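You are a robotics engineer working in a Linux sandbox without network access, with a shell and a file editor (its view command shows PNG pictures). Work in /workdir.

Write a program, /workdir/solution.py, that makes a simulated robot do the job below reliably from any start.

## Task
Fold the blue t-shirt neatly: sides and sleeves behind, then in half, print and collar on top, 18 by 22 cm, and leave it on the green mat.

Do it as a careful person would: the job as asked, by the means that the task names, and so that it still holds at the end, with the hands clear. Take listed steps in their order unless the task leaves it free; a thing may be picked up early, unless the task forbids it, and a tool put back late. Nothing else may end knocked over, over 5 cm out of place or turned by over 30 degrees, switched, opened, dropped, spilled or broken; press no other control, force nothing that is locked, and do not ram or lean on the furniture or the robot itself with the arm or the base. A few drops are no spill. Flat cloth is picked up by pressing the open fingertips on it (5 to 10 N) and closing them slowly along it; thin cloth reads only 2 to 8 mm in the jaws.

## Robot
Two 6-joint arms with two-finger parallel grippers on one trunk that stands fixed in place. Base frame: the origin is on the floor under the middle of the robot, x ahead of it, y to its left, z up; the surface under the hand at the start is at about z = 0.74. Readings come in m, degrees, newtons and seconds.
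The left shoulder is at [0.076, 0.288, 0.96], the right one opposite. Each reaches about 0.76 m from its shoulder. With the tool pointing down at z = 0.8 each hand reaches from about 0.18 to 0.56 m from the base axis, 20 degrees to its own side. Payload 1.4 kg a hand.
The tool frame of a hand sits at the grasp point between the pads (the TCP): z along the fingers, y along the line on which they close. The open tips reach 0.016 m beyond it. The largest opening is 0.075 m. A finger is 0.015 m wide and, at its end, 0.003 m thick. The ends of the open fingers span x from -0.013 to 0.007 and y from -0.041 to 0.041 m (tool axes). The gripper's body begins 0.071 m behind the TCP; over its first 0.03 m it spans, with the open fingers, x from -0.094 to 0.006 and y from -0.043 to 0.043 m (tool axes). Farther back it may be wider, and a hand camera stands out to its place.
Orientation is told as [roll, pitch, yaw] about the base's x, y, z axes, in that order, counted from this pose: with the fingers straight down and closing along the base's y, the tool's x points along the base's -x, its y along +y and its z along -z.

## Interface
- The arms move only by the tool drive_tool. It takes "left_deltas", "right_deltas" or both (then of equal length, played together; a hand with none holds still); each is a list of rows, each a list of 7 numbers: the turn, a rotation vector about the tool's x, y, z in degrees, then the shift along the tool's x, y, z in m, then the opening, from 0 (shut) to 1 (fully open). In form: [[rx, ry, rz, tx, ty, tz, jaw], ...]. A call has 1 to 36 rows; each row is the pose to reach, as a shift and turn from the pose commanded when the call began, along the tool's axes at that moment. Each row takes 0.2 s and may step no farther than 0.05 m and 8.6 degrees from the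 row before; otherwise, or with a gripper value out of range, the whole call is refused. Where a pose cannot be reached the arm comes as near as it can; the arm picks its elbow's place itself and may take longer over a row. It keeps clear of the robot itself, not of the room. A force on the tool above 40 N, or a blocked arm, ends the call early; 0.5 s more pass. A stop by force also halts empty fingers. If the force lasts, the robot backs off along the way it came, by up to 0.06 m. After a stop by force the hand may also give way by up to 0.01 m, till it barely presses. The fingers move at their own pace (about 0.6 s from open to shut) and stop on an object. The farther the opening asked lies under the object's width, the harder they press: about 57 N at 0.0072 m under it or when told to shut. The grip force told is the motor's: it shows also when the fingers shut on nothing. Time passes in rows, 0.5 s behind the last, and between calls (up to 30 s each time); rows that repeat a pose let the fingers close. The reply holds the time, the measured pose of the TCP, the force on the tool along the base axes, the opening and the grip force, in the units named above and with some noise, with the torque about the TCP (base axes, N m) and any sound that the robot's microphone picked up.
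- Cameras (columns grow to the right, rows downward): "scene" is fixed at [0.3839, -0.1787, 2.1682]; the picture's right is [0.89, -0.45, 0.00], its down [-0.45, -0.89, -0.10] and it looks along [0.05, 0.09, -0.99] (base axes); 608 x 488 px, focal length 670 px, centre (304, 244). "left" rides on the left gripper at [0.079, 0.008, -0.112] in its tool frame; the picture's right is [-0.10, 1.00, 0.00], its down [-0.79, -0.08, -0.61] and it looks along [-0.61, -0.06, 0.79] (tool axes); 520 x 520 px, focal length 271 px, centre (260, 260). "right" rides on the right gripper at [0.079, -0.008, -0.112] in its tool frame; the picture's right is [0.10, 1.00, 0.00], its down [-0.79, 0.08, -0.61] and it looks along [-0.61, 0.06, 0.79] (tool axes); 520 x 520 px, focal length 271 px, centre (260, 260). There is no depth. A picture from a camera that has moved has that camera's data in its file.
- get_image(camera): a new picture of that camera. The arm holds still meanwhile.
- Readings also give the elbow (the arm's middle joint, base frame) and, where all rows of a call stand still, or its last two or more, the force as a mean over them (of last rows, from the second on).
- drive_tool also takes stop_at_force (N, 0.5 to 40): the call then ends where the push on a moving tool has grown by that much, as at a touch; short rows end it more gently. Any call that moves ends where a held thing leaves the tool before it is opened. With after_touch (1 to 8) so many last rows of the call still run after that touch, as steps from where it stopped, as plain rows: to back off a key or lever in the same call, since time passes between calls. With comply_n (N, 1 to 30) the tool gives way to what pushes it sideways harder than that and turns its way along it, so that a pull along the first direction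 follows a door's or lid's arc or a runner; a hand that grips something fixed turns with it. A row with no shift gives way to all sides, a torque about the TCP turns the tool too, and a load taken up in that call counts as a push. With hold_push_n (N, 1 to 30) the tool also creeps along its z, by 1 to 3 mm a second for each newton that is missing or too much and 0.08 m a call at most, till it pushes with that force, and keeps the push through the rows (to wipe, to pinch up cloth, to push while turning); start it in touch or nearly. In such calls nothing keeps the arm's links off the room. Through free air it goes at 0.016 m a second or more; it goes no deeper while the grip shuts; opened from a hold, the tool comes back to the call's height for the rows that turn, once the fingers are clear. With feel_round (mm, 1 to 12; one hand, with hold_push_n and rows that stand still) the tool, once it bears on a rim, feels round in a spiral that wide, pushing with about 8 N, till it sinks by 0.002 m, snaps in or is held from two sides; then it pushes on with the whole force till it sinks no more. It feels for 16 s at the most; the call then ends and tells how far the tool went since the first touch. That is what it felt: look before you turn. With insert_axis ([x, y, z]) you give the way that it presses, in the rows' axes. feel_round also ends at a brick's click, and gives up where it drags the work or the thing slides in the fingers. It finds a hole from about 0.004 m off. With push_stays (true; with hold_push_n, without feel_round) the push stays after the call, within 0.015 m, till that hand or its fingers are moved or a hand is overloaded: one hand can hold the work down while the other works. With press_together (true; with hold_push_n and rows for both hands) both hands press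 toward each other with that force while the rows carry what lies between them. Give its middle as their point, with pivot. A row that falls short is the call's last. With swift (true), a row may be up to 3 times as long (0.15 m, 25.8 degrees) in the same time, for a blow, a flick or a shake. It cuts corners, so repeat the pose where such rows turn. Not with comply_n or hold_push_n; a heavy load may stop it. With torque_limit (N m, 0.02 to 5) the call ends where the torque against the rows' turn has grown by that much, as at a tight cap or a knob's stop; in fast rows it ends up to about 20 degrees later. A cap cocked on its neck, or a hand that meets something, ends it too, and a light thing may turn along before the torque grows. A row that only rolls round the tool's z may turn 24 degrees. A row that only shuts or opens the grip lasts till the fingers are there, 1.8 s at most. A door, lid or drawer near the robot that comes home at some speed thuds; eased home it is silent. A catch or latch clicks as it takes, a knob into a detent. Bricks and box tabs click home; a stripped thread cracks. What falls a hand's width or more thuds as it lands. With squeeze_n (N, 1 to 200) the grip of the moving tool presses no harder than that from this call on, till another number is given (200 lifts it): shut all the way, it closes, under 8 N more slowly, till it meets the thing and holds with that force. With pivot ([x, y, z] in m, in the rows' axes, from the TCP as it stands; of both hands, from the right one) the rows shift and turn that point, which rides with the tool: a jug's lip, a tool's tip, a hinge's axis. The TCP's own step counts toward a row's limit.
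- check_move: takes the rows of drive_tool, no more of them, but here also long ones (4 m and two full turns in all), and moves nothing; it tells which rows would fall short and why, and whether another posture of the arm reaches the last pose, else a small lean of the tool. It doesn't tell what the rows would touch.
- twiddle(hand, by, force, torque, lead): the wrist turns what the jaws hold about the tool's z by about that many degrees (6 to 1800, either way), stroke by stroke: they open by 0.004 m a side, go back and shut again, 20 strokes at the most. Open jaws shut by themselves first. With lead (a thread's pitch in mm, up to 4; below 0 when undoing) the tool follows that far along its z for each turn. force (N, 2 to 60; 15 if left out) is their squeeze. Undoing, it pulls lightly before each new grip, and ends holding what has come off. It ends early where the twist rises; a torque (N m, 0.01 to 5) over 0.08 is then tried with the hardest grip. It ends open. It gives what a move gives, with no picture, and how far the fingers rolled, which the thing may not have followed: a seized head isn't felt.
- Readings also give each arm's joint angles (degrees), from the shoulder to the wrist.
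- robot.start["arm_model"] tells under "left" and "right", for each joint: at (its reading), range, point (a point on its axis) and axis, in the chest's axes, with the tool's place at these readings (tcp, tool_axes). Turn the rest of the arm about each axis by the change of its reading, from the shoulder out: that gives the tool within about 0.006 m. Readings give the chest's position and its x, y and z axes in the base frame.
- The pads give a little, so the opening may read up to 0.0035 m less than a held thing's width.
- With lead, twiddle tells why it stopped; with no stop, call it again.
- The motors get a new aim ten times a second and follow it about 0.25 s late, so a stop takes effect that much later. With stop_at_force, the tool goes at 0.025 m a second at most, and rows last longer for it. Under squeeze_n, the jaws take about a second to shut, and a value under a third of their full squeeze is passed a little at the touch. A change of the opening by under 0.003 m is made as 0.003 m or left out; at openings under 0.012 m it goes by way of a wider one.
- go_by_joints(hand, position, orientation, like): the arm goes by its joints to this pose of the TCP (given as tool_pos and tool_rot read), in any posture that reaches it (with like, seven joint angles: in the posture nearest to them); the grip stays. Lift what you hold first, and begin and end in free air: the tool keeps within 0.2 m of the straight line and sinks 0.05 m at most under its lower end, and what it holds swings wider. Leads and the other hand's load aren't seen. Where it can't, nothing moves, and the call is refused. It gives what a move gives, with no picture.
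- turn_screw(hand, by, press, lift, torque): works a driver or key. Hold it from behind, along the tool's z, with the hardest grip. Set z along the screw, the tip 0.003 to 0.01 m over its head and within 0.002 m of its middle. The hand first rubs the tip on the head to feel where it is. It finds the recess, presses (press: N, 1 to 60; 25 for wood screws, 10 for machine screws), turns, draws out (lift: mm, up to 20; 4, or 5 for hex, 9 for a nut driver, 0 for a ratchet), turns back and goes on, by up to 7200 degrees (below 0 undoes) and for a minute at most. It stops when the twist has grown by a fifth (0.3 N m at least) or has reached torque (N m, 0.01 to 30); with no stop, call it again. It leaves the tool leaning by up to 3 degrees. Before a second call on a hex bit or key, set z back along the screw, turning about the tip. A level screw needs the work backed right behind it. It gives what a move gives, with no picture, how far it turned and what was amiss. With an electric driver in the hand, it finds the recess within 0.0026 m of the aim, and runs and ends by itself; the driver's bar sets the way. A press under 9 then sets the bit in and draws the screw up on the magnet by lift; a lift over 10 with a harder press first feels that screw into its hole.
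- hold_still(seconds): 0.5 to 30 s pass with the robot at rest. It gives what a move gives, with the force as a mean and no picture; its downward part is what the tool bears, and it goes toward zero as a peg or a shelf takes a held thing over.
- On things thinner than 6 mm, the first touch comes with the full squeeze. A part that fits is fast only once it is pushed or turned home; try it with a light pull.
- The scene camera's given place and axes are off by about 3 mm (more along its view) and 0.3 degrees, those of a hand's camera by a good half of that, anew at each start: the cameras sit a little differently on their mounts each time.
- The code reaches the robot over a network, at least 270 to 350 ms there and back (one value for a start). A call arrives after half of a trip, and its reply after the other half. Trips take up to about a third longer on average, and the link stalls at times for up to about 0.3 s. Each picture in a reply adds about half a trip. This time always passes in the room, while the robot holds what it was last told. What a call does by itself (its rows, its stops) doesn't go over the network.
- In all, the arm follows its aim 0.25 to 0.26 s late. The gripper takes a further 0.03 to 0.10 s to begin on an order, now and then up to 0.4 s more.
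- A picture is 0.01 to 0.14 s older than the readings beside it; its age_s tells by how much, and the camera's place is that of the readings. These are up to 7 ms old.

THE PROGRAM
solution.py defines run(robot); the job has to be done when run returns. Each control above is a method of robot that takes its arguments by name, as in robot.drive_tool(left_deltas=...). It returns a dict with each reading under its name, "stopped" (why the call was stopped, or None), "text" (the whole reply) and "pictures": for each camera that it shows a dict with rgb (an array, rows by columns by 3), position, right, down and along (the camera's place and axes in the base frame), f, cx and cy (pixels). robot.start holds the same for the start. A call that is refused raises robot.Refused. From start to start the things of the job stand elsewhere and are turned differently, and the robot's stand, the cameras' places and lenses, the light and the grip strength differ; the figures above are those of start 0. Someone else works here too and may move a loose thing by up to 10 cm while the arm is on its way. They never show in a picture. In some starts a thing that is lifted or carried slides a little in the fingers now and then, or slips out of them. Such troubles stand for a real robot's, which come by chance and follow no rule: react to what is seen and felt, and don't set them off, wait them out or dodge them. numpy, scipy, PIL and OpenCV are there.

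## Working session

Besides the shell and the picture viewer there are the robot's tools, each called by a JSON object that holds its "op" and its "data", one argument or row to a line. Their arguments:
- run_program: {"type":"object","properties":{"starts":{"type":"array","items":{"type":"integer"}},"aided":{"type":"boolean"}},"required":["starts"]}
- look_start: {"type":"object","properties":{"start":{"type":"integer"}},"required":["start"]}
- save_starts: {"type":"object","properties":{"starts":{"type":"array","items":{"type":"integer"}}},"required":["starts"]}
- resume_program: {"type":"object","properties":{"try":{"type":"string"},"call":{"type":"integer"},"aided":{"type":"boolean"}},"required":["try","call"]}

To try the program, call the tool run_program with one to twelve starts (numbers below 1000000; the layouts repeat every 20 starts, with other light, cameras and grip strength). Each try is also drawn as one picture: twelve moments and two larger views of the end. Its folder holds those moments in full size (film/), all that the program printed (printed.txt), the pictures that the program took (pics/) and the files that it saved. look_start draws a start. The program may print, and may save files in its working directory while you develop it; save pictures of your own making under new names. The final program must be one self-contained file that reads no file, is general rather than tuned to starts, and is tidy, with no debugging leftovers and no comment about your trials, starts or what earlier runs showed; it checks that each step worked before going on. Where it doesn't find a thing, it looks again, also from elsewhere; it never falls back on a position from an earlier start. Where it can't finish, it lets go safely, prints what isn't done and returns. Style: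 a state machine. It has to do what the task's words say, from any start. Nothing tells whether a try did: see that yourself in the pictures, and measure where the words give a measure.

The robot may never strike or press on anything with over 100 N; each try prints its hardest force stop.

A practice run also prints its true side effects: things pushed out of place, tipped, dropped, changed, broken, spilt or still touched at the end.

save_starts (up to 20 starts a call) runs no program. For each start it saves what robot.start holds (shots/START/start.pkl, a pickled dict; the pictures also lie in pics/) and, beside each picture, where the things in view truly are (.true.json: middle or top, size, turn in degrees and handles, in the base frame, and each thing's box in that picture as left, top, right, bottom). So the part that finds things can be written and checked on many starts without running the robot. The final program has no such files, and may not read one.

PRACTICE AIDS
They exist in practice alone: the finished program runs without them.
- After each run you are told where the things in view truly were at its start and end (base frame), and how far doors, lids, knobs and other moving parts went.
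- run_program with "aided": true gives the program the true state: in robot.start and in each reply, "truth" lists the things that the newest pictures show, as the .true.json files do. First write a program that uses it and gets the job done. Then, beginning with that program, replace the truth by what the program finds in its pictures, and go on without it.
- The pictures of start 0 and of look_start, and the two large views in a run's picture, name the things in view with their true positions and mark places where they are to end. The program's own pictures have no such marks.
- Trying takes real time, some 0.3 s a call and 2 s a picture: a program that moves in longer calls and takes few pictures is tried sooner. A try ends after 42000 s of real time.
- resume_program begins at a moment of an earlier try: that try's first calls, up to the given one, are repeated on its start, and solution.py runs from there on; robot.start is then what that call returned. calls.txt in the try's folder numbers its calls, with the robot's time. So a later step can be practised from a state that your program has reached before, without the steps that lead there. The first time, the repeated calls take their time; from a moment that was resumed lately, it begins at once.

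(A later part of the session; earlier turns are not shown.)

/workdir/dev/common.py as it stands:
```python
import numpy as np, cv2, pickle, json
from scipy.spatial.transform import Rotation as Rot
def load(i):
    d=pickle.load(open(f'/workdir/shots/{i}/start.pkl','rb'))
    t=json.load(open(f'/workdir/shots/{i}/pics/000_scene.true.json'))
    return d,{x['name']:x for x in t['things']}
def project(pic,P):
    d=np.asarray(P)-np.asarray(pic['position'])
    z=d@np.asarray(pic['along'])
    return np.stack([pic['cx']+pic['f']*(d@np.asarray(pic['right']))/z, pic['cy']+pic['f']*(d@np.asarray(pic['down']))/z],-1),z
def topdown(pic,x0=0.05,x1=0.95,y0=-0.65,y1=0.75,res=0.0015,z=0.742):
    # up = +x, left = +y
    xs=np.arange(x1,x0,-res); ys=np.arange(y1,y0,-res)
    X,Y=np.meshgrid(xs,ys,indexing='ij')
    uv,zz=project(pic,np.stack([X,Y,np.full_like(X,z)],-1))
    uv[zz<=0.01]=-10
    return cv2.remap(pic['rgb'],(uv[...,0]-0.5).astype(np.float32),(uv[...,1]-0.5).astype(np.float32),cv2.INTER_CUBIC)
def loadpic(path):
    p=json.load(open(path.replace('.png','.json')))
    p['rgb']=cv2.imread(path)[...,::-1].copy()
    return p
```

View /workdir/pics/td.png

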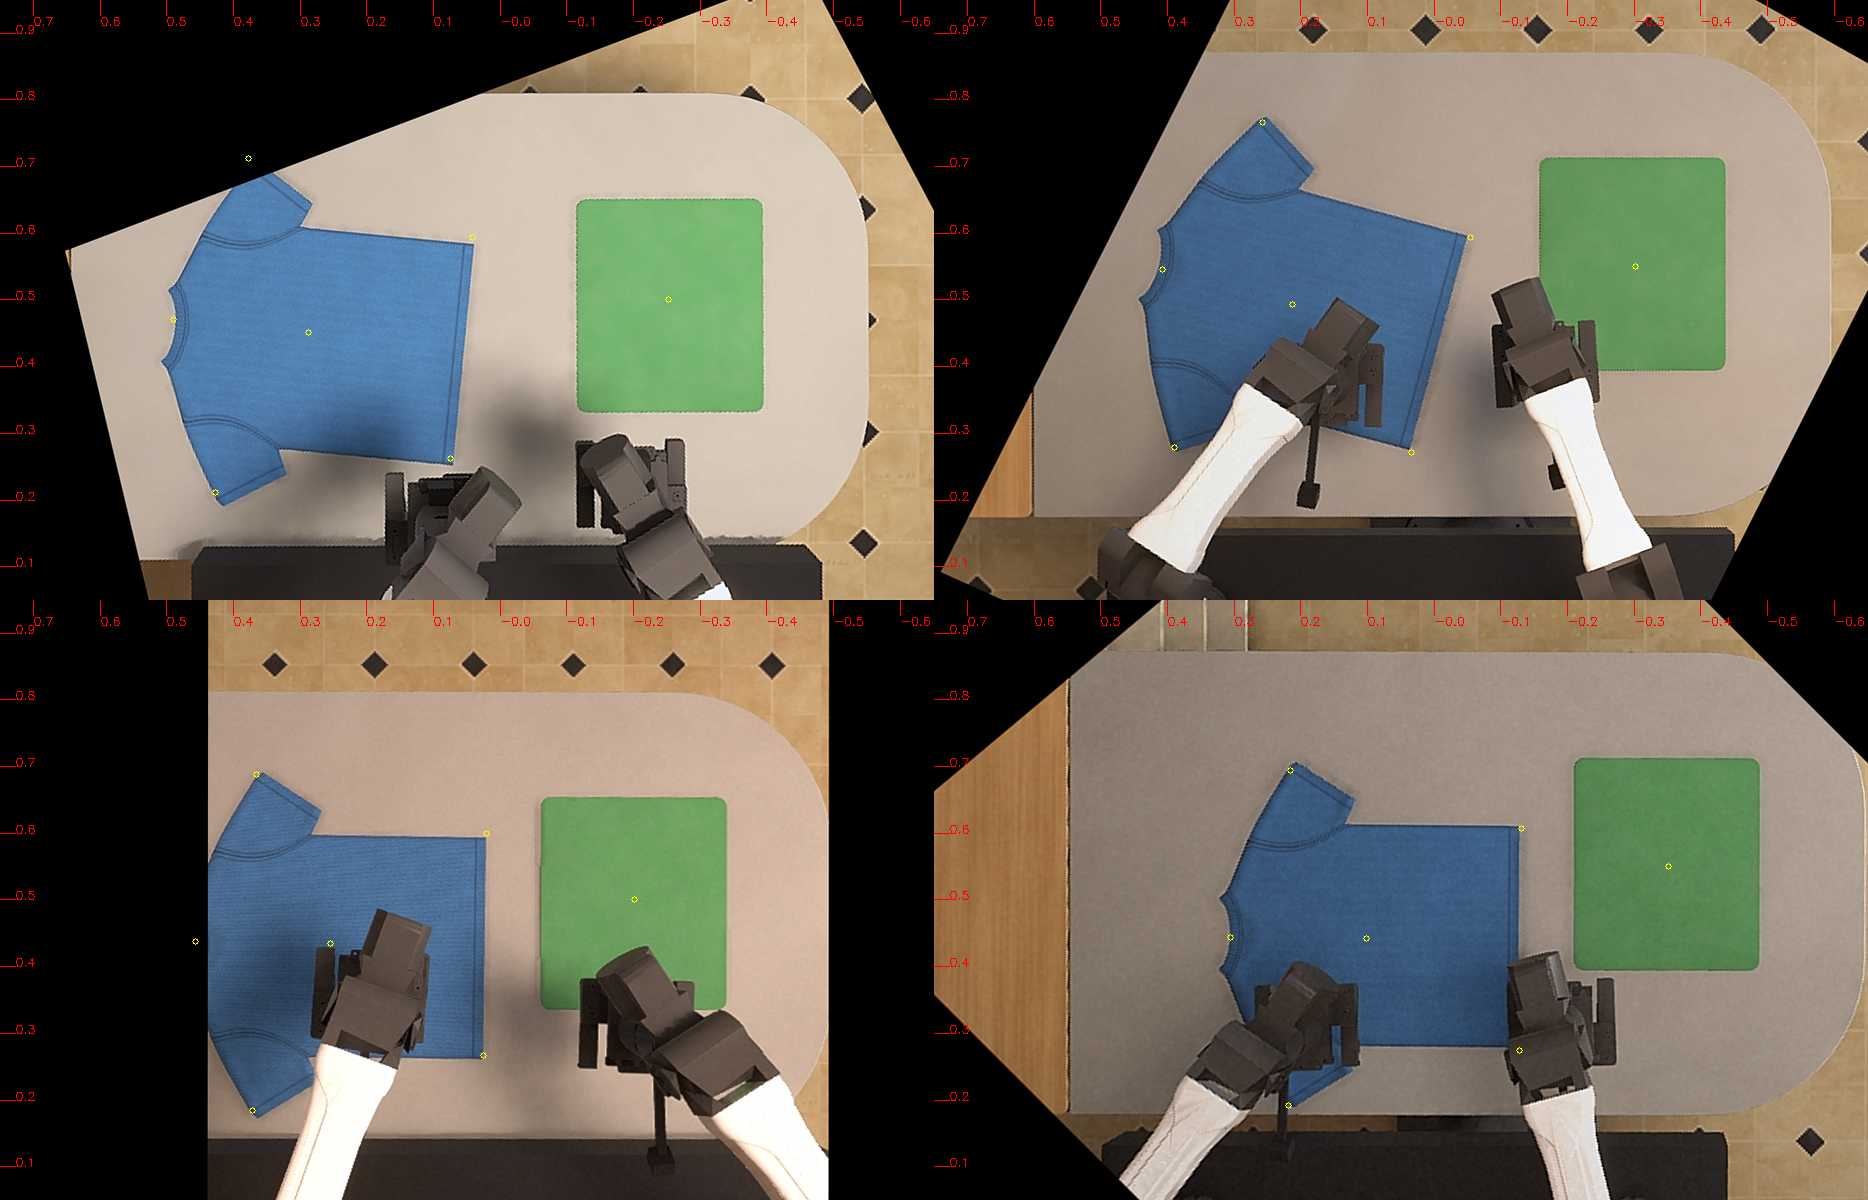

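```bash
cd /workdir && cat > dev/kin.py <<'EOF'
import numpy as np
from scipy.spatial.transform import Rotation as Rot
DOWN=np.diag([-1.0,1.0,-1.0])
def rpy_to_R(rpy): return Rot.from_euler('xyz',rpy,degrees=True).as_matrix()@DOWN
def skew(a): return np.array([[0,-a[2],a[1]],[a[2],0,-a[0]],[-a[1],a[0],0]])
def axrot(a,t):
    K=skew(a); return np.eye(3)+np.sin(t)*K+(1-np.cos(t))*K@K
class Kin:
    def __init__(s,m,chest):
        idx=[i for i in range(7) if np.linalg.norm(m['axis'][i])>0.5]
        s.idx=idx
        s.at=np.radians(np.array(m['at'])[idx]); s.axis=np.array(m['axis'])[idx]; s.axis/=np.linalg.norm(s.axis,axis=1)[:,None]
        s.pt=np.array(m['point'])[idx]+chest; s.rng=np.radians(np.array(m['range'])[idx])
        s.tcp=np.array(m['tcp'])+chest; s.R0=np.array(m['tool_axes']).T
    def fk(s,q,full=False):
        R=np.eye(3); t=np.zeros(3); A=[];P=[]
        for a,p,d in zip(s.axis,s.pt,q-s.at):
            A.append(R@a); P.append(R@p+t)
            Q=axrot(a,d); t=t+R@(p-Q@p); R=R@Q
        if full: return R@s.tcp+t,R@s.R0,np.array(A),np.array(P)
        return R@s.tcp+t,R@s.R0
    def ik(s,p,R,q=None,margin=0.0,n=60):
        q=s.at.copy() if q is None else q.copy()
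        for _ in range(n):
            x,Rx,A,P=s.fk(q,True)
            e=np.r_[p-x,0.3*Rot.from_matrix(R@Rx.T).as_rotvec()]
            if np.linalg.norm(e)<1e-4: break
            J=np.vstack([np.cross(A,x-P).T,0.3*A.T])
            dq=J.T@np.linalg.solve(J@J.T+1e-4*np.eye(6),e)
            q=np.clip(q+dq*min(1,0.4/np.abs(dq).max()),s.rng[:,0]+margin,s.rng[:,1]-margin)
        return q,np.linalg.norm(e)
EOF
python3 - <<'EOF'
import sys; sys.path.insert(0,'dev')
from common import *; from kin import *
d,t=load(0)
for h in ['left','right']:
    K=Kin(d['arm_model'][h],np.array(d['chest position']))
    print(np.round(K.R0,3)); print(np.round(rpy_to_R(d[h+'_tool_rot']),3))
    d2,_=load(5)
    print(K.fk(np.radians(np.array(d2[h+'_joint angles'])[K.idx]))[0], d2[h+'_tool_pos'])
K=Kin(d['arm_model']['left'],np.array(d['chest position']))
for z in [0.755,0.85]:
  for tilt in [-20,0,15,25,35,45]:
    ok=[]
    for x in np.arange(0.1,0.8,0.01):
        q,e=K.ik(np.array([x,0.3,z]),rpy_to_R([0,-tilt,0]),margin=np.radians(2))
        if e<1e-3: ok.append((x,np.degrees(q).round()))
    print(z,tilt,ok[0],ok[-1])
EOF
```

```text
[[-1.     0.006  0.005]
 [ 0.006  1.    -0.015]
 [-0.005 -0.015 -1.   ]]
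[[-1.     0.007  0.005]
 [ 0.007  1.    -0.016]
 [-0.005 -0.016 -1.   ]]
[0.33729033 0.2038888  0.9528213 ] [0.3373, 0.2041, 0.9532]
[[-1.    -0.001  0.001]
 [-0.001  1.     0.007]
 [-0.001  0.007 -1.   ]]
[[-1.     0.     0.   ]
 [ 0.     1.     0.007]
 [ 0.     0.007 -1.   ]]
[ 0.31021688 -0.12192859  0.9540166 ] [0.3104, -0.122, 0.9536]
0.755 -20 (np.float64(0.1), array([ -0.,  18., 162.,  20.,  90.,  -0.])) (np.float64(0.45999999999999985), array([-0., 77., 39., 84., 90., -0.]))
0.755 0 (np.float64(0.13), array([ -0.,  -3., 171.,  11.,  90.,  -0.])) (np.float64(0.5499999999999998), array([-0., 82., 21., 76., 90., -0.]))
0.755 15 (np.float64(0.18999999999999995), array([ -0.,  -5., 172.,  -2.,  90.,  -0.])) (np.float64(0.6099999999999998), array([-0., 78., 29., 58., 90., -0.]))
0.755 25 (np.float64(0.22999999999999995), array([ -0.,  -2., 173., -16.,  90.,  -0.])) (np.float64(0.6499999999999997), array([-0., 77., 33., 45., 90., -0.]))
0.755 35 (np.float64(0.2799999999999999), array([ -0.,   8., 172., -34.,  90.,  -0.])) (np.float64(0.6899999999999997), array([-0., 78., 34., 33., 90., -0.]))
0.755 45 (np.float64(0.3199999999999999), array([ -0.,  20., 171., -56.,  90.,  -0.])) (np.float64(0.7299999999999996), array([-0., 83., 30., 23., 90., -0.]))
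0.85 -20 (np.float64(0.1), array([ -0., -12., 154.,  58.,  90.,  -0.])) (np.float64(0.4199999999999998), array([-0., 55., 60., 85., 90., -0.]))
0.85 0 (np.float64(0.1), array([ -0., -43., 161.,  62.,  90.,  -0.])) (np.float64(0.5299999999999998), array([-0., 67., 30., 83., 90., -0.]))
0.85 15 (np.float64(0.1), array([ -0., -70., 164.,  71.,  90.,  -0.])) (np.float64(0.5899999999999997), array([-0., 65., 34., 66., 90., -0.]))
0.85 25 (np.float64(0.11), array([  0., -84., 165.,  75.,  90.,   0.])) (np.float64(0.6399999999999997), array([-0., 71., 24., 60., 90., -0.]))
0.85 35 (np.float64(0.15999999999999998), array([  0., -82., 168.,  59.,  90.,   0.])) (np.float64(0.6799999999999997), array([-0., 69., 31., 45., 90., -0.]))
0.85 45 (np.float64(0.23999999999999994), array([ -0., -59., 173.,  21.,  90.,  -0.])) (np.float64(0.7199999999999996), array([-0., 71., 32., 32., 90., -0.]))
```

```bash
cd /workdir && cat > dev/base.py <<'EOF'
import time, pickle
import numpy as np
import cv2
from scipy.spatial.transform import Rotation as Rot
DOWN=np.diag([-1.0,1.0,-1.0])
HANDS=('left','right')
def rpy_to_R(rpy): return Rot.from_euler('xyz',rpy,degrees=True).as_matrix()@DOWN
def R_to_rpy(R): return Rot.from_matrix(R@DOWN).as_euler('xyz',degrees=True)
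def slerp(R0,R1,t): return R0@Rot.from_rotvec(t*Rot.from_matrix(R0.T@R1).as_rotvec()).as_matrix()
class Rig:
    def __init__(s,robot):
        s.robot=robot; s.r=robot.start; s.cmd={}; s.jaw={}
        for h in HANDS:
            s.cmd[h]=s.pose(h); s.jaw[h]=min(1.0,s.r[h+'_finger_gap']/0.0749)
        s.n=0
    def pose(s,h): return np.array(s.r[h+'_tool_pos']),rpy_to_R(s.r[h+'_tool_rot'])
    def sync(s,h): s.cmd[h]=s.pose(h)
    def log(s,tag,hands=HANDS):
        r=s.r
        print(f"[{tag}] t={r['time_s']} stopped={r['stopped']} pics={list(r.get('pictures',{}))}")
        for h in hands:
            p,R=s.pose(h)
            print(f"   {h}: pos {np.round(p,4)} err {np.round((p-s.cmd[h][0])*1000,1)} rot {r[h+'_tool_rot']} cmdrot {np.round(R_to_rpy(s.cmd[h][1]),1)} F {r[h+'_contact_force']} M {r[h+'_moment']} gap {r[h+'_finger_gap']} gf {r[h+'_gripper_force']} q {r[h+'_joint angles']}")
    def play(s,paths,tag='',verbose=False,**kw):
        n=len(next(iter(paths.values())))
        for k in range(0,n,36):
            args={}
            for h,path in paths.items():
                p0,R0=s.cmd[h]
                args[h+'_deltas']=[[*map(float,Rot.from_matrix(R0.T@R).as_rotvec(degrees=True)),*map(float,R0.T@(p-p0)),float(j)] for p,R,j in path[k:k+36]]
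            s.r=s.robot.drive_tool(**args,**kw)
            for h,path in paths.items():
                p,R,j=path[k:k+36][-1]; s.cmd[h]=(p,R); s.jaw[h]=j
            s.log(tag,list(paths))
            if verbose: print(s.r['text'])
            if s.r['stopped']: break
        return s.r
    def go(s,goals,step=0.035,turn=7.0,hold=0,nmin=1,**kw):
        n=nmin
        for h,(p,R,j) in goals.items():
            p0,R0=s.cmd[h]
            n=max(n,int(np.ceil(np.linalg.norm(np.array(p)-p0)/step)),int(np.ceil(np.degrees(Rot.from_matrix(R0.T@R).magnitude())/turn)))
        paths={}
        for h,(p,R,j) in goals.items():
            p0,R0=s.cmd[h]; p=np.array(p,float); j0=s.jaw[h]
            paths[h]=[(p0+(p-p0)*t,slerp(R0,R,t),j0+(j-j0)*t) for t in list(np.arange(1,n+1)/n)+[1.0]*hold]
        return s.play(paths,**kw)
def truth(r,name='blue t-shirt'):
    t=r.get('truth')
    if isinstance(t,dict): t=t.get('things',t)
    for x in t or []:
        if x['name']==name: return x
EOF
cat > dev/e1.py <<'EOF'
def run(robot):
    g=Rig(robot)
    print([k for k in robot.start]); print(robot.start.get('truth'))
    sh=truth(robot.start); oc=np.array(sh['own_corners'])
    g.go({'left':([0.15,0.52,1.02],rpy_to_R([0,0,60]),1),'right':([0.15,-0.52,1.02],rpy_to_R([0,0,-60]),1)},tag='park',verbose=True)
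    print([k for k in g.r])
    r=robot.get_image(camera='scene'); print(r['text'], list(r))
    L=oc[2]+[0.035,-0.02,0]; Rr=oc[1]+[0.02,0.035,0]
    g.go({'left':([L[0]+.05,L[1],0.9],rpy_to_R([0,0,0]),0.6),'right':([Rr[0],Rr[1],0.9],rpy_to_R([0,0,0]),0.6)},tag='above')
    g.go({'left':([L[0],L[1],0.79],rpy_to_R([0,0,0]),0.6),'right':([Rr[0],Rr[1],0.79],rpy_to_R([0,0,0]),0.6)},tag='low',hold=2)
    for h in HANDS:
        p,R=g.cmd[h]
        g.go({h:(p+[0,0,-0.05],R,0.6)},step=0.004,stop_at_force=6,tag='touch',verbose=True)
        g.sync(h)
        p,R=g.cmd[h]
        g.go({h:(p,R,0.6)},nmin=5,hold_push_n=7,tag='push',verbose=True)
        g.go({h:(p,R,0.0)},nmin=10,hold=2,hold_push_n=7,tag='close',verbose=True)
        g.sync(h)
    g.go({h:(g.cmd[h][0]+[0.005,0,0.04],g.cmd[h][1],0) for h in HANDS},step=0.01,tag='lift',verbose=True)
    for c in ('scene','left','right'): robot.get_image(camera=c)
    g.go({h:(g.cmd[h][0]+[0.05,0,0.04],g.cmd[h][1],0) for h in HANDS},step=0.015,tag='lift2')
    for c in ('scene','left','right'): robot.get_image(camera=c)
EOF
cat dev/base.py dev/e1.py > solution.py
```

```text
(no output)
```

{"op": "run_program", "data": {
  "starts": [19],
  "aided": true
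}}

```text
start 19: the program ran to its end; ended at 35 s after 18 calls; force stops 0; side effects: child tee is still touched; picture: runs/002_start19/film.png
truly, at the start (base frame, m): green mat top [0.55, -0.352, 0.743], turned -90.0 degrees; blue t-shirt middle [0.442, 0.102, 0.742], its own corners (two of the hem, then the upper outer ends) [[0.607, -0.131, 0.742], [0.274, -0.128, 0.742], [0.191, 0.219, 0.743], [0.695, 0.215, 0.743]], the middle of its top edge [0.444, 0.305, 0.742], 100% lying open
truly, at the end (base frame, m): green mat top [0.55, -0.352, 0.743], turned -90.0 degrees; blue t-shirt middle [0.44, 0.087, 0.747], its own corners (two of the hem, then the upper outer ends) [[0.608, -0.137, 0.742], [0.329, -0.102, 0.787], [0.184, 0.174, 0.742], [0.681, 0.214, 0.742]], the middle of its top edge [0.423, 0.287, 0.742], 96% lying open
 [0.5, 0.4, 0.4]
left_mean force: [0.26, -0.04, 1.06]
left_moment: [0.07, -0.01, -0.01]
left_finger_gap: 0.0394
left_gripper_force: 0.1
left_joint angles: [25.5, 17.4, 0.0, 144.0, 18.4, 89.8, 25.4]
left_elbow: [0.149, 0.2571, 1.212]
right_tool_pos: [0.2975, -0.0879, 0.7577]
right_tool_rot: [1.1, -0.2, -0.1]
right_contact_force: [-0.2, -0.4, 11.0]
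right_mean force: [-0.65, -0.9, 10.77]
right_moment: [-0.11, -0.03, -0.01]
right_finger_gap: 0.0037
right_gripper_force: 11.2
right_joint angles: [36.6, 34.8, 0.0, 114.0, 30.4, 89.2, 36.7]
right_elbow: [0.197, -0.1979, 1.177]
right joints allow a turn about the tool's z of: [80.0, -160.0]
chest position: [-0.0002, 0.0001, 0.9599]
chest axes: [[1.0, 0.0, 0.0001], [0.0, 1.0, 0.0], [-0.0001, 0.0, 1.0]]
[lift] t=30.0 stopped=None pics=[]
   left: pos [0.2298 0.1991 0.7948] err [-2.8  0.7 -3.1] rot [0.0, 0.5, -0.1] cmdrot [-0.3 -0.2 -0.2] F [-0.8, -0.6, -4.1] M [-0.02, -0.09, 0.02] gap 0.0 gf 35.2 q [25.1, 10.2, 0.0, 140.7, 29.5, 89.8, 25.0]
   right: pos [ 0.2982 -0.0891  0.7753] err [ -4.3  -1.2 -22.4] rot [0.8, 0.3, -0.2] cmdrot [ 1.1 -0.2 -0.1] F [-0.7, -0.3, -2.7] M [0.1, -0.02, 0.01] gap 0.0037 gf 10.9 q [36.4, 32.6, 0.0, 112.6, 34.6, 89.2, 36.6]
time_s: 30.0
left_tool_pos: [0.2298, 0.1991, 0.7948]
left_tool_rot: [0.0, 0.5, -0.1]
left_contact_force: [-0.8, -0.6, -4.1]
left_moment: [-0.02, -0.09, 0.02]
left_finger_gap: 0.0
left_gripper_force: 35.2
left_joint angles: [25.1, 10.2, 0.0, 140.7, 29.5, 89.8, 25.0]
left_elbow: [0.1201, 0.272, 1.2201]
right_tool_pos: [0.2982, -0.0891, 0.7753]
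right_tool_rot: [0.8, 0.3, -0.2]
right_contact_force: [-0.7, -0.3, -2.7]
right_moment: [0.1, -0.02, 0.01]
right_finger_gap: 0.0037
right_gripper_force: 10.9
right_joint angles: [36.4, 32.6, 0.0, 112.6, 34.6, 89.2, 36.6]
right_elbow: [0.191, -0.204, 1.182]
left joints allow a turn about the tool's z of: [120.0, -90.0]
right joints allow a turn about the tool's z of: [80.0, -160.0]
chest position: [-0.0001, 0.0001, 0.9599]
chest axes: [[1.0, 0.0, 0.0], [0.0, 1.0, 0.0], [0.0, 0.0, 1.0]]
[lift2] t=33.3 stopped=None pics=[]
   left: pos [0.2827 0.1979 0.8383] err [ 0.1 -0.5  0.4] rot [-0.4, -0.6, 0.1] cmdrot [-0.3 -0.2 -0.2] F [-4.8, 1.2, 0.9] M [-0.01, -0.09, 0.03] gap 0.0 gf 34.7 q [20.8, 11.6, 0.0, 125.8, 42.0, 89.8, 20.9]
   right: pos [ 0.3491 -0.0868  0.8233] err [ -3.4   1.1 -14.4] rot [1.3, -0.6, -0.4] cmdrot [ 1.1 -0.2 -0.1] F [-8.8, -4.9, 0.4] M [0.07, -0.05, -0.11] gap 0.0037 gf 10.9 q [32.3, 33.6, 0.0, 97.5, 47.6, 89.2, 32.7]
```

```bash
cd /workdir; ls -R runs | head -60; cat runs/002_start19/calls.txt; grep -v -e elbow -e chest -e "joint angles" runs/002_start19/printed.txt | cut -c1-400 | head -170
```

```text
runs:
002_start19

runs/002_start19:
calls.txt
film
film.png
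pics
printed.txt
solution.py

runs/002_start19/film:
00_0s.png
01_4s.png
02_4s.png
03_10s.png
04_15s.png
05_20s.png
06_20s.png
07_28s.png
08_30s.png
09_34s.png
10_34s.png
11_35s.png

runs/002_start19/pics:
000_left.json
000_left.png
000_right.json
000_right.png
000_scene.json
000_scene.png
002_scene.json
002_scene.png
016_scene.json
016_scene.png
017_left.json
017_left.png
018_right.json
018_right.png
020_scene.json
020_scene.png
021_left.json
021_left.png
022_right.json
022_right.png
1 3.5 s drive_tool
2 3.8 s get_image
3 7.6 s drive_tool
4 9.7 s drive_tool
5 12.5 s drive_tool
6 13.5 s drive_tool
7 14.8 s drive_tool
8 18.1 s drive_tool
9 19.9 s drive_tool
10 28.2 s drive_tool
11 30.0 s drive_tool
12 30.3 s get_image
13 30.8 s get_image
14 31.3 s get_image
15 33.3 s drive_tool
16 33.6 s get_image
17 34.1 s get_image
18 34.6 s get_image
[{'name': 'green mat', 'top': [0.55, -0.352, 0.743], 'size': [0.28, 0.32], 'yaw': -90.0}, {'name': 'blue t-shirt', 'centre': [0.442, 0.102, 0.742], 'corners': [[0.607, -0.131, 0.742], [0.695, 0.215, 0.743], [0.191, 0.219, 0.743], [0.274, -0.128, 0.742]], 'top_z': 0.748, 'own_corners': [[0.607, -0.131, 0.742], [0.274, -0.128, 0.742], [0.191, 0.219, 0.743], [0.695, 0.215, 0.743]], 'lies_open': 1.0, 
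[park] t=3.5 stopped=None pics=[]
   left: pos [0.1503 0.5202 1.0202] err [0.3 0.2 0.2] rot [0.7, -0.4, 60.0] cmdrot [ 0.  0. 60.] F [-0.9, -6.0, -4.5] M [0.09, 0.03, 0.09] gap 0.0751 gf 0.1 q [-66.1, 2.2, 0.0, 93.1, 84.2, 90.6, -6.2]
   right: pos [ 0.1503 -0.5169  1.0187] err [ 0.3  3.1 -1.3] rot [-0.1, -0.3, -60.0] cmdrot [  0.   0. -60.] F [-0.5, 2.9, -3.9] M [-0.05, -0.04, -0.09] gap 0.0751 gf 0.0 q [-66.2, 1.7, 0.0, 94.0, 84.0, 90.1, -6.2]
time_s: 3.5
left_tool_pos: [0.1503, 0.5202, 1.0202]
left_tool_rot: [0.7, -0.4, 60.0]
left_contact_force: [-0.9, -6.0, -4.5]
left_moment: [0.09, 0.03, 0.09]
left_finger_gap: 0.0751
left_gripper_force: 0.1
right_tool_pos: [0.1503, -0.5169, 1.0187]
right_tool_rot: [-0.1, -0.3, -60.0]
right_contact_force: [-0.5, 2.9, -3.9]
right_moment: [-0.05, -0.04, -0.09]
right_finger_gap: 0.0751
right_gripper_force: 0.0
left joints allow a turn about the tool's z of: [120.0, -130.0]
right joints allow a turn about the tool's z of: [130.0, -120.0]
taken ['stopped', 'text', 'taken', 'truth', 'pictures']
[above] t=7.6 stopped=None pics=[]
   left: pos [0.2716 0.2014 0.9018] err [-4.4  2.4  1.8] rot [-0.2, 0.5, -0.2] cmdrot [0. 0. 0.] F [-3.5, 2.5, -1.3] M [-0.05, 0.03, -0.09] gap 0.0456 gf 0.0 q [20.9, 3.7, 0.0, 118.9, 57.8, 89.6, 20.6]
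   right: pos [ 0.2921 -0.0959  0.901 ] err [-1.9 -2.9  1. ] rot [0.1, 0.3, -0.4] cmdrot [-0.  0.  0.] F [-6.0, -5.5, -2.5] M [0.09, -0.02, -0.05] gap 0.0449 gf 0.1 q [36.3, 18.1, 0.0, 101.7, 60.4, 89.8, 36.7]
[low] t=9.7 stopped=None pics=[]
   left: pos [0.2284 0.1981 0.7931] err [ 2.4 -0.9  3.1] rot [-0.7, -0.3, -0.1] cmdrot [ 0.  0. -0.] F [1.6, 0.5, 1.7] M [-0.01, 0.04, -0.02] gap 0.0456 gf 0.0 q [25.3, 9.6, 0.0, 142.0, 27.9, 89.5, 25.2]
   right: pos [ 0.2969 -0.0902  0.7953] err [2.9 2.8 5.3] rot [0.7, -0.4, -0.3] cmdrot [0. 0. 0.] F [0.7, -1.0, 2.3] M [-0.04, 0.0, 0.01] gap 0.0449 gf 0.0 q [36.6, 29.1, 0.0, 112.6, 37.6, 89.7, 36.9]
[touch] t=12.5 stopped=None pics=[]
   left: pos [0.2273 0.1975 0.7582] err [ 1.3 -1.5 18.2] rot [-0.6, -0.1, -0.1] cmdrot [ 0.  0. -0.] F [-0.7, 0.8, 7.2] M [0.09, 0.05, -0.05] gap 0.0456 gf 0.0 q [25.5, 17.4, 0.0, 144.1, 18.2, 89.5, 25.4]
time_s: 12.5
left_tool_pos: [0.2273, 0.1975, 0.7582]
left_tool_rot: [-0.6, -0.1, -0.1]
left_contact_force: [-0.7, 0.8, 7.2]
left_moment: [0.09, 0.05, -0.05]
left_finger_gap: 0.0456
left_gripper_force: 0.0
left hand out of reach, approached as far as the arm can: row 10 (row 10: the arm would meet the robot's body; short by 0.003 m and 0.0 degrees)
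right_tool_pos: [0.2966, -0.0902, 0.7951]
right_tool_rot: [0.7, -0.4, -0.3]
right_contact_force: [-0.1, 0.3, 2.3]
right_moment: [-0.04, 0.05, -0.03]
right_finger_gap: 0.0449
right_gripper_force: 0.0
left joints allow a turn about the tool's z of: [90.0, -90.0]
[push] t=13.5 stopped=None pics=[]
   left: pos [0.2273 0.1975 0.7582] err [0. 0. 0.] rot [-0.6, -0.1, -0.1] cmdrot [-0.6 -0.1 -0.1] F [-0.5, 0.5, 6.3] M [0.11, 0.0, -0.05] gap 0.0456 gf 0.1 q [25.5, 17.4, 0.0, 144.1, 18.2, 89.5, 25.4]
time_s: 13.5
left_tool_pos: [0.2273, 0.1975, 0.7582]
left_tool_rot: [-0.6, -0.1, -0.1]
left_contact_force: [-0.5, 0.5, 6.3]
left_moment: [0.11, 0.0, -0.05]
left_finger_gap: 0.0456
left_gripper_force: 0.1
left hand out of reach, approached as far as the arm can: row 1 (row 1: the arm would meet the robot's body; short by 0.0 m and 0.0 degrees)
right_tool_pos: [0.2966, -0.0902, 0.795]
right_tool_rot: [0.6, -0.4, -0.3]
right_contact_force: [1.0, 0.0, 1.2]
right_moment: [-0.01, 0.04, -0.02]
right_finger_gap: 0.0449
right_gripper_force: 0.0
left joints allow a turn about the tool's z of: [90.0, -90.0]
[close] t=14.8 stopped=None pics=[]
   left: pos [0.2276 0.1984 0.7579] err [ 0.3  0.9 -0.3] rot [-0.3, -0.2, -0.2] cmdrot [-0.6 -0.1 -0.1] F [-1.4, -0.3, 8.3] M [0.07, -0.09, -0.01] gap 0.0394 gf 0.4 q [25.5, 17.5, 0.0, 144.1, 18.2, 89.8, 25.4]
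time_s: 14.8
left_tool_pos: [0.2276, 0.1984, 0.7579]
left_tool_rot: [-0.3, -0.2, -0.2]
left_contact_force: [-1.4, -0.3, 8.3]
left_moment: [0.07, -0.09, -0.01]
left_finger_gap: 0.0394
left_gripper_force: 0.4
left hand out of reach, approached as far as the arm can: row 1 (row 1: the arm would meet the robot's body; short by 0.0 m and 0.0 degrees)
right_tool_pos: [0.2965, -0.0903, 0.795]
right_tool_rot: [0.6, -0.4, -0.3]
right_contact_force: [0.2, -0.1, 2.7]
right_moment: [-0.02, 0.06, -0.02]
right_finger_gap: 0.0449
right_gripper_force: 0.1
left joints allow a turn about the tool's z of: [100.0, -20.0]
[touch] t=18.1 stopped=stopped in row 12 (right hand): the force on the tool changed by as much as was asked; the commanded pose now lies on the row's line, as far along as the tool got pics=[]
   right: pos [ 0.2968 -0.0904  0.7597] err [ 2.8  2.6 19.7] rot [0.6, -0.3, -0.3] cmdrot [0. 0. 0.] F [-0.5, 0.1, 1.4] M [-0.08, 0.08, -0.01] gap 0.0449 gf 0.0 q [36.6, 34.3, 0.0, 114.3, 30.8, 89.7, 36.8]
time_s: 18.1
left_tool_pos: [0.2275, 0.1984, 0.7584]
left_tool_rot: [-0.3, -0.1, -0.1]
left_contact_force: [0.0, 1.2, 1.8]
left_moment: [0.05, -0.01, -0.05]
left_finger_gap: 0.0394
left_gripper_force: 0.1
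right_tool_pos: [0.2968, -0.0904, 0.7597]
right_tool_rot: [0.6, -0.3, -0.3]
right_contact_force: [-0.5, 0.1, 1.4]
right_moment: [-0.08, 0.08, -0.01]
right_finger_gap: 0.0449
right_gripper_force: 0.0
right joints allow a turn about the tool's z of: [80.0, -160.0]
stopped in row 12 (right hand): the force on the tool changed by as much as was asked; the commanded pose now lies on the row's line, as far along as the tool got
[push] t=19.9 stopped=None pics=[]
   right: pos [ 0.297  -0.0901  0.7583] err [ 0.2  0.3 -1.4] rot [0.6, -0.4, -0.2] cmdrot [ 0.6 -0.3 -0.3] F [-1.5, -1.9, 8.4] M [-0.07, -0.02, -0.04] gap 0.0449 gf 0.0 q [36.6, 34.6, 0.0, 114.3, 30.5, 89.7, 36.8]
time_s: 19.9
left_tool_pos: [0.2276, 0.1984, 0.7584]
left_tool_rot: [-0.3, -0.1, -0.1]
left_contact_force: [-0.1, -0.1, 0.8]
left_mean force: [0.32, 0.34, 1.4]
left_moment: [0.01, -0.03, 0.01]
left_finger_gap: 0.0394
left_gripper_force: 0.1
right_tool_pos: [0.297, -0.0901, 0.7583]
right_tool_rot: [0.6, -0.4, -0.2]
right_contact_force: [-1.5, -1.9, 8.4]
right_mean force: [-1.2, -1.42, 6.73]
right_moment: [-0.07, -0.02, -0.04]
right_finger_gap: 0.0449
right_gripper_force: 0.0
right joints allow a turn about the tool's z of: [80.0, -160.0]
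[close] t=28.2 stopped=None pics=[]
   right: pos [ 0.2975 -0.0879  0.7577] err [ 0.7  2.5 -2. ] rot [1.1, -0.2, -0.1] cmdrot [ 0.6 -0.3 -0.3] F [-0.2, -0.4, 11.0] M [-0.11, -0.03, -0.01] gap 0.0037 gf 11.2 q [36.6, 34.8, 0.0, 114.0, 30.4, 89.2, 36.7]
time_s: 28.2
left_tool_pos: [0.2278, 0.1983, 0.7585]
left_tool_rot: [-0.3, -0.1, -0.1]
left_contact_force: [0.5, 0.4, 0.4]
left_mean force: [0.26, -0.04, 1.06]
left_moment: [0.07, -0.01, -0.01]
left_finger_gap: 0.0394
left_gripper_force: 0.1
right_tool_pos: [0.2975, -0.0879, 0.7577]
right_tool_rot: [1.1, -0.2, -0.1]
right_contact_force: [-0.2, -0.4, 11.0]
right_mean force: [-0.65, -0.9, 10.77]
right_moment: [-0.11, -0.03, -0.01]
right_finger_gap: 0.0037
right_gripper_force: 11.2
right joints allow a turn about the tool's z of: [80.0, -160.0]
[lift] t=30.0 stopped=None pics=[]
   left: pos [0.2298 0.1991 0.7948] err [-2.8  0.7 -3.1] rot [0.0, 0.5, -0.1] cmdrot [-0.3 -0.2 -0.2] F [-0.8, -0.6, -4.1] M [-0.02, -0.09, 0.02] gap 0.0 gf 35.2 q [25.1, 10.2, 0.0, 140.7, 29.5, 89.8, 25.0]
   right: pos [ 0.2982 -0.0891  0.7753] err [ -4.3  -1.2 -22.4] rot [0.8, 0.3, -0.2] cmdrot [ 1.1 -0.2 -0.1] F [-0.7, -0.3, -2.7] M [0.1, -0.02, 0.01] gap 0.0037 gf 10.9 q [36.4, 32.6, 0.0, 112.6, 34.6, 89.2, 36.6]
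time_s: 30.0
left_tool_pos: [0.2298, 0.1991, 0.7948]
left_tool_rot: [0.0, 0.5, -0.1]
left_contact_force: [-0.8, -0.6, -4.1]
left_moment: [-0.02, -0.09, 0.02]
left_finger_gap: 0.0
left_gripper_force: 35.2
right_tool_pos: [0.2982, -0.0891, 0.7753]
right_tool_rot: [0.8, 0.3, -0.2]
right_contact_force: [-0.7, -0.3, -2.7]
right_moment: [0.1, -0.02, 0.01]
right_finger_gap: 0.0037
right_gripper_force: 10.9
left joints allow a turn about the tool's z of: [120.0, -90.0]
right joints allow a turn about the tool's z of: [80.0, -160.0]
[lift2] t=33.3 stopped=None pics=[]
   left: pos [0.2827 0.1979 0.8383] err [ 0.1 -0.5  0.4] rot [-0.4, -0.6, 0.1] cmdrot [-0.3 -0.2 -0.2] F [-4.8, 1.2, 0.9] M [-0.01, -0.09, 0.03] gap 0.0 gf 34.7 q [20.8, 11.6, 0.0, 125.8, 42.0, 89.8, 20.9]
   right: pos [ 0.3491 -0.0868  0.8233] err [ -3.4   1.1 -14.4] rot [1.3, -0.6, -0.4] cmdrot [ 1.1 -0.2 -0.1] F [-8.8, -4.9, 0.4] M [0.07, -0.05, -0.11] gap 0.0037 gf 10.9 q [32.3, 33.6, 0.0, 97.5, 47.6, 89.2, 32.7]
```

View /workdir/runs/002_start19/film.png

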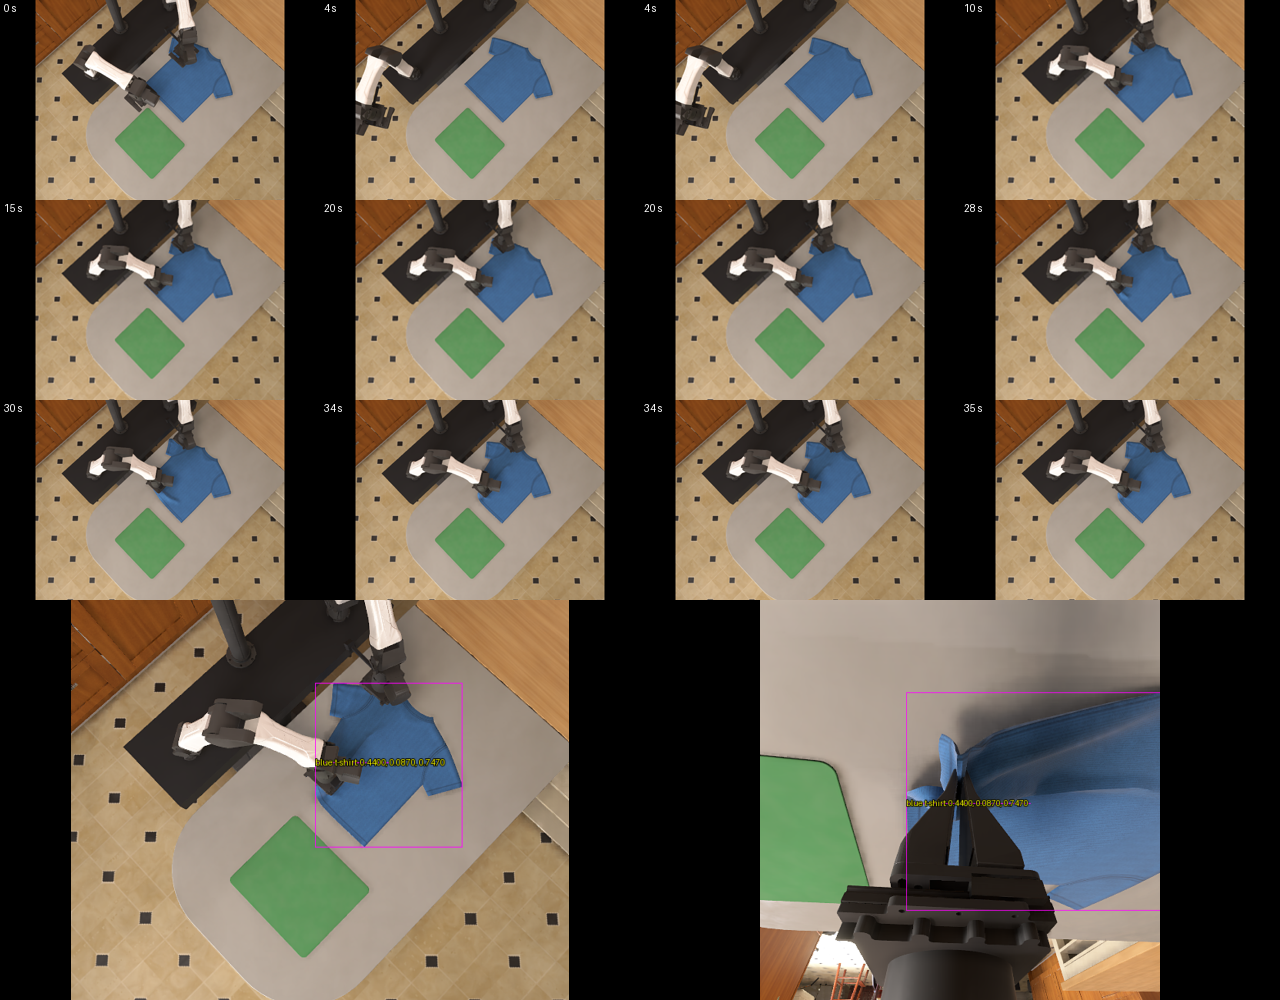

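```bash
cd /workdir && cat > dev/mont.py <<'EOF'
import sys,cv2,numpy as np
def mont(files,out,cols=3,size=None):
    ims=[cv2.imread(f) for f in files]
    H=max(i.shape[0] for i in ims); W=max(i.shape[1] for i in ims)
    o=[]
    for f,i in zip(files,ims):
        c=np.zeros((H,W,3),np.uint8); c[:i.shape[0],:i.shape[1]]=i
        if size: c=cv2.resize(c,None,fx=size,fy=size,interpolation=cv2.INTER_AREA)
        cv2.putText(c,'/'.join(f.split('/')[-3:])[-34:],(3,14),0,0.45,(0,0,255),1); o.append(c)
    while len(o)%cols: o.append(np.zeros_like(o[0]))
    cv2.imwrite(out,np.vstack([np.hstack(o[k:k+cols]) for k in range(0,len(o),cols)]))
if __name__=='__main__':
    mont(sys.argv[4:],sys.argv[1],int(sys.argv[2]),float(sys.argv[3]))
EOF
python3 dev/mont.py pics/m.png 3 1 runs/002_start19/pics/0{16,17,18,20,21,22}*.png; ls -la --time-style=full-iso runs/002_start19/pics runs/002_start19 | cut -c30-
```

```text
96 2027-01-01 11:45:50.963713823 +0000 .
96 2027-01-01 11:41:07.643701873 +0000 ..
58 1970-01-01 00:00:00.000000000 +0000 calls.txt
96 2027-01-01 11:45:50.955713822 +0000 film
74 1970-01-01 00:00:00.000000000 +0000 film.png
96 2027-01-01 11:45:24.224926998 +0000 pics
12 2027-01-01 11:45:15.253702441 +0000 printed.txt
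49 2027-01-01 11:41:07.651378832 +0000 solution.py



96 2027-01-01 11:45:24.224926998 +0000 .
96 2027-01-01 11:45:50.963713823 +0000 ..
00 1970-01-01 00:00:00.000000000 +0000 000_left.json
19 1970-01-01 00:00:00.000000000 +0000 000_left.png
99 1970-01-01 00:00:00.000000000 +0000 000_right.json
84 1970-01-01 00:00:00.000000000 +0000 000_right.png
94 1970-01-01 00:00:00.000000000 +0000 000_scene.json
50 1970-01-01 00:00:00.000000000 +0000 000_scene.png
94 1970-01-01 00:00:00.000000000 +0000 002_scene.json
78 1970-01-01 00:00:00.000000000 +0000 002_scene.png
95 1970-01-01 00:00:00.000000000 +0000 016_scene.json
69 1970-01-01 00:00:00.000000000 +0000 016_scene.png
99 1970-01-01 00:00:00.000000000 +0000 017_left.json
81 1970-01-01 00:00:00.000000000 +0000 017_left.png
98 1970-01-01 00:00:00.000000000 +0000 018_right.json
11 1970-01-01 00:00:00.000000000 +0000 018_right.png
95 1970-01-01 00:00:00.000000000 +0000 020_scene.json
78 1970-01-01 00:00:00.000000000 +0000 020_scene.png
99 1970-01-01 00:00:00.000000000 +0000 021_left.json
61 1970-01-01 00:00:00.000000000 +0000 021_left.png
99 1970-01-01 00:00:00.000000000 +0000 022_right.json
74 1970-01-01 00:00:00.000000000 +0000 022_right.png
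```

View /workdir/pics/m.png

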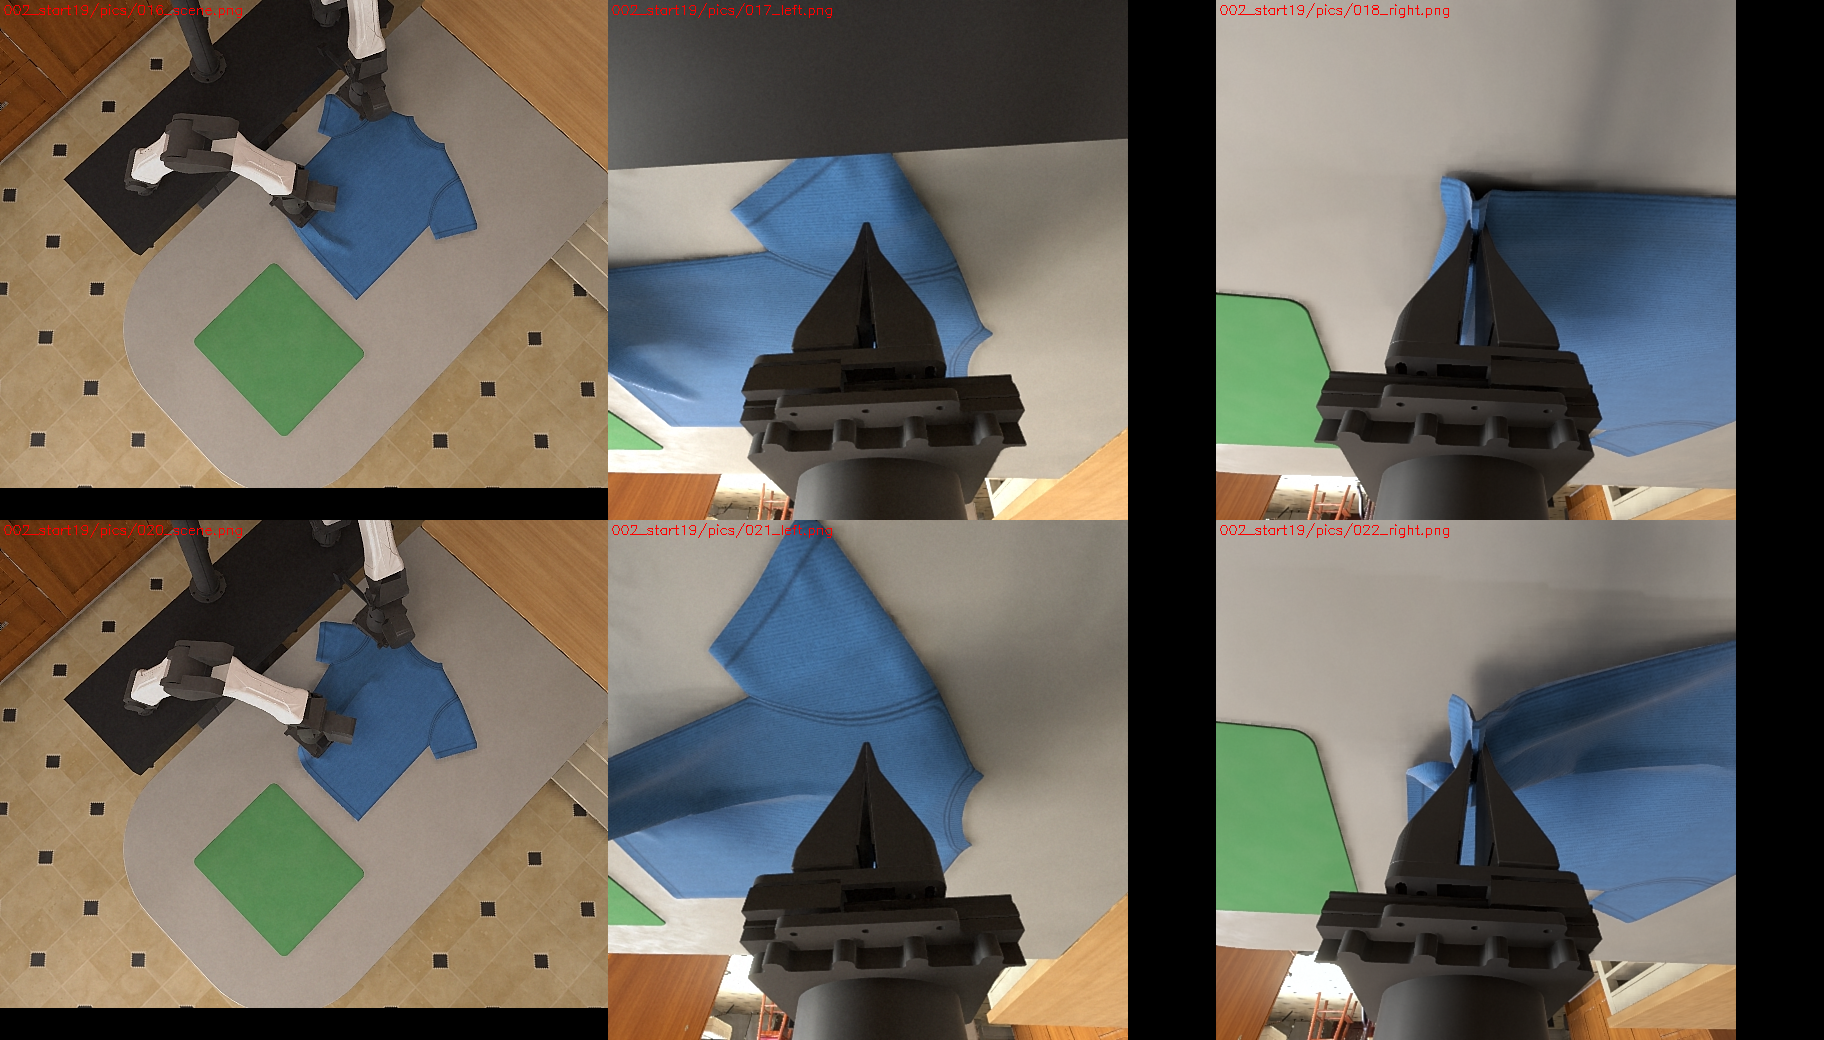

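```bash
cd /workdir && python3 - <<'EOF'
import sys; sys.path.insert(0,'dev')
from common import *
p=loadpic('runs/002_start19/pics/002_scene.png')
res=0.0006
im=topdown(p,0.15,0.75,-0.17,0.37,res)
hsv=cv2.cvtColor(im,cv2.COLOR_RGB2HSV)
f=im.astype(float); s=(f[...,2]-f[...,0])/(f.sum(-1)+1)
m=(s>0.13).astype(np.uint8)
c=max(cv2.findContours(m,cv2.RETR_EXTERNAL,cv2.CHAIN_APPROX_NONE)[0],key=len)
ap=cv2.approxPolyDP(c,4,True)[:,0]
P=np.stack([0.75-ap[:,1]*res,0.37-ap[:,0]*res],1)
d,t=load(19); sh=t['blue t-shirt']; oc=np.array(sh['own_corners'])[:,:2]
o=(oc[0]+oc[1])/2; v=np.array(sh['neck'][:2])-o; v/=np.linalg.norm(v); u=np.array([v[1],-v[0]])
print(np.round(np.stack([(P-o)@u,(P-o)@v],1),4))
im=im.copy(); cv2.polylines(im,[ap],True,(255,0,0),1)
cv2.imwrite('pics/m.png',im[...,::-1])
EOF
```

```text
[[ 0.2605  0.3432]
 [ 0.2358  0.3616]
 [ 0.146   0.4107]
 [ 0.0792  0.4354]
 [ 0.0599  0.4508]
 [ 0.0396  0.4392]
 [ 0.0096  0.4348]
 [-0.0216  0.4369]
 [-0.0475  0.4493]
 [-0.072   0.4335]
 [-0.1587  0.3986]
 [-0.2393  0.3524]
 [-0.2518  0.3397]
 [-0.1996  0.2543]
 [-0.1965  0.2519]
 [-0.1636  0.2654]
 [-0.16    0.2612]
 [-0.1598  0.0056]
 [ 0.1691  0.0047]
 [ 0.1712  0.2645]
 [ 0.2091  0.2528]
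 [ 0.263   0.3384]]
```

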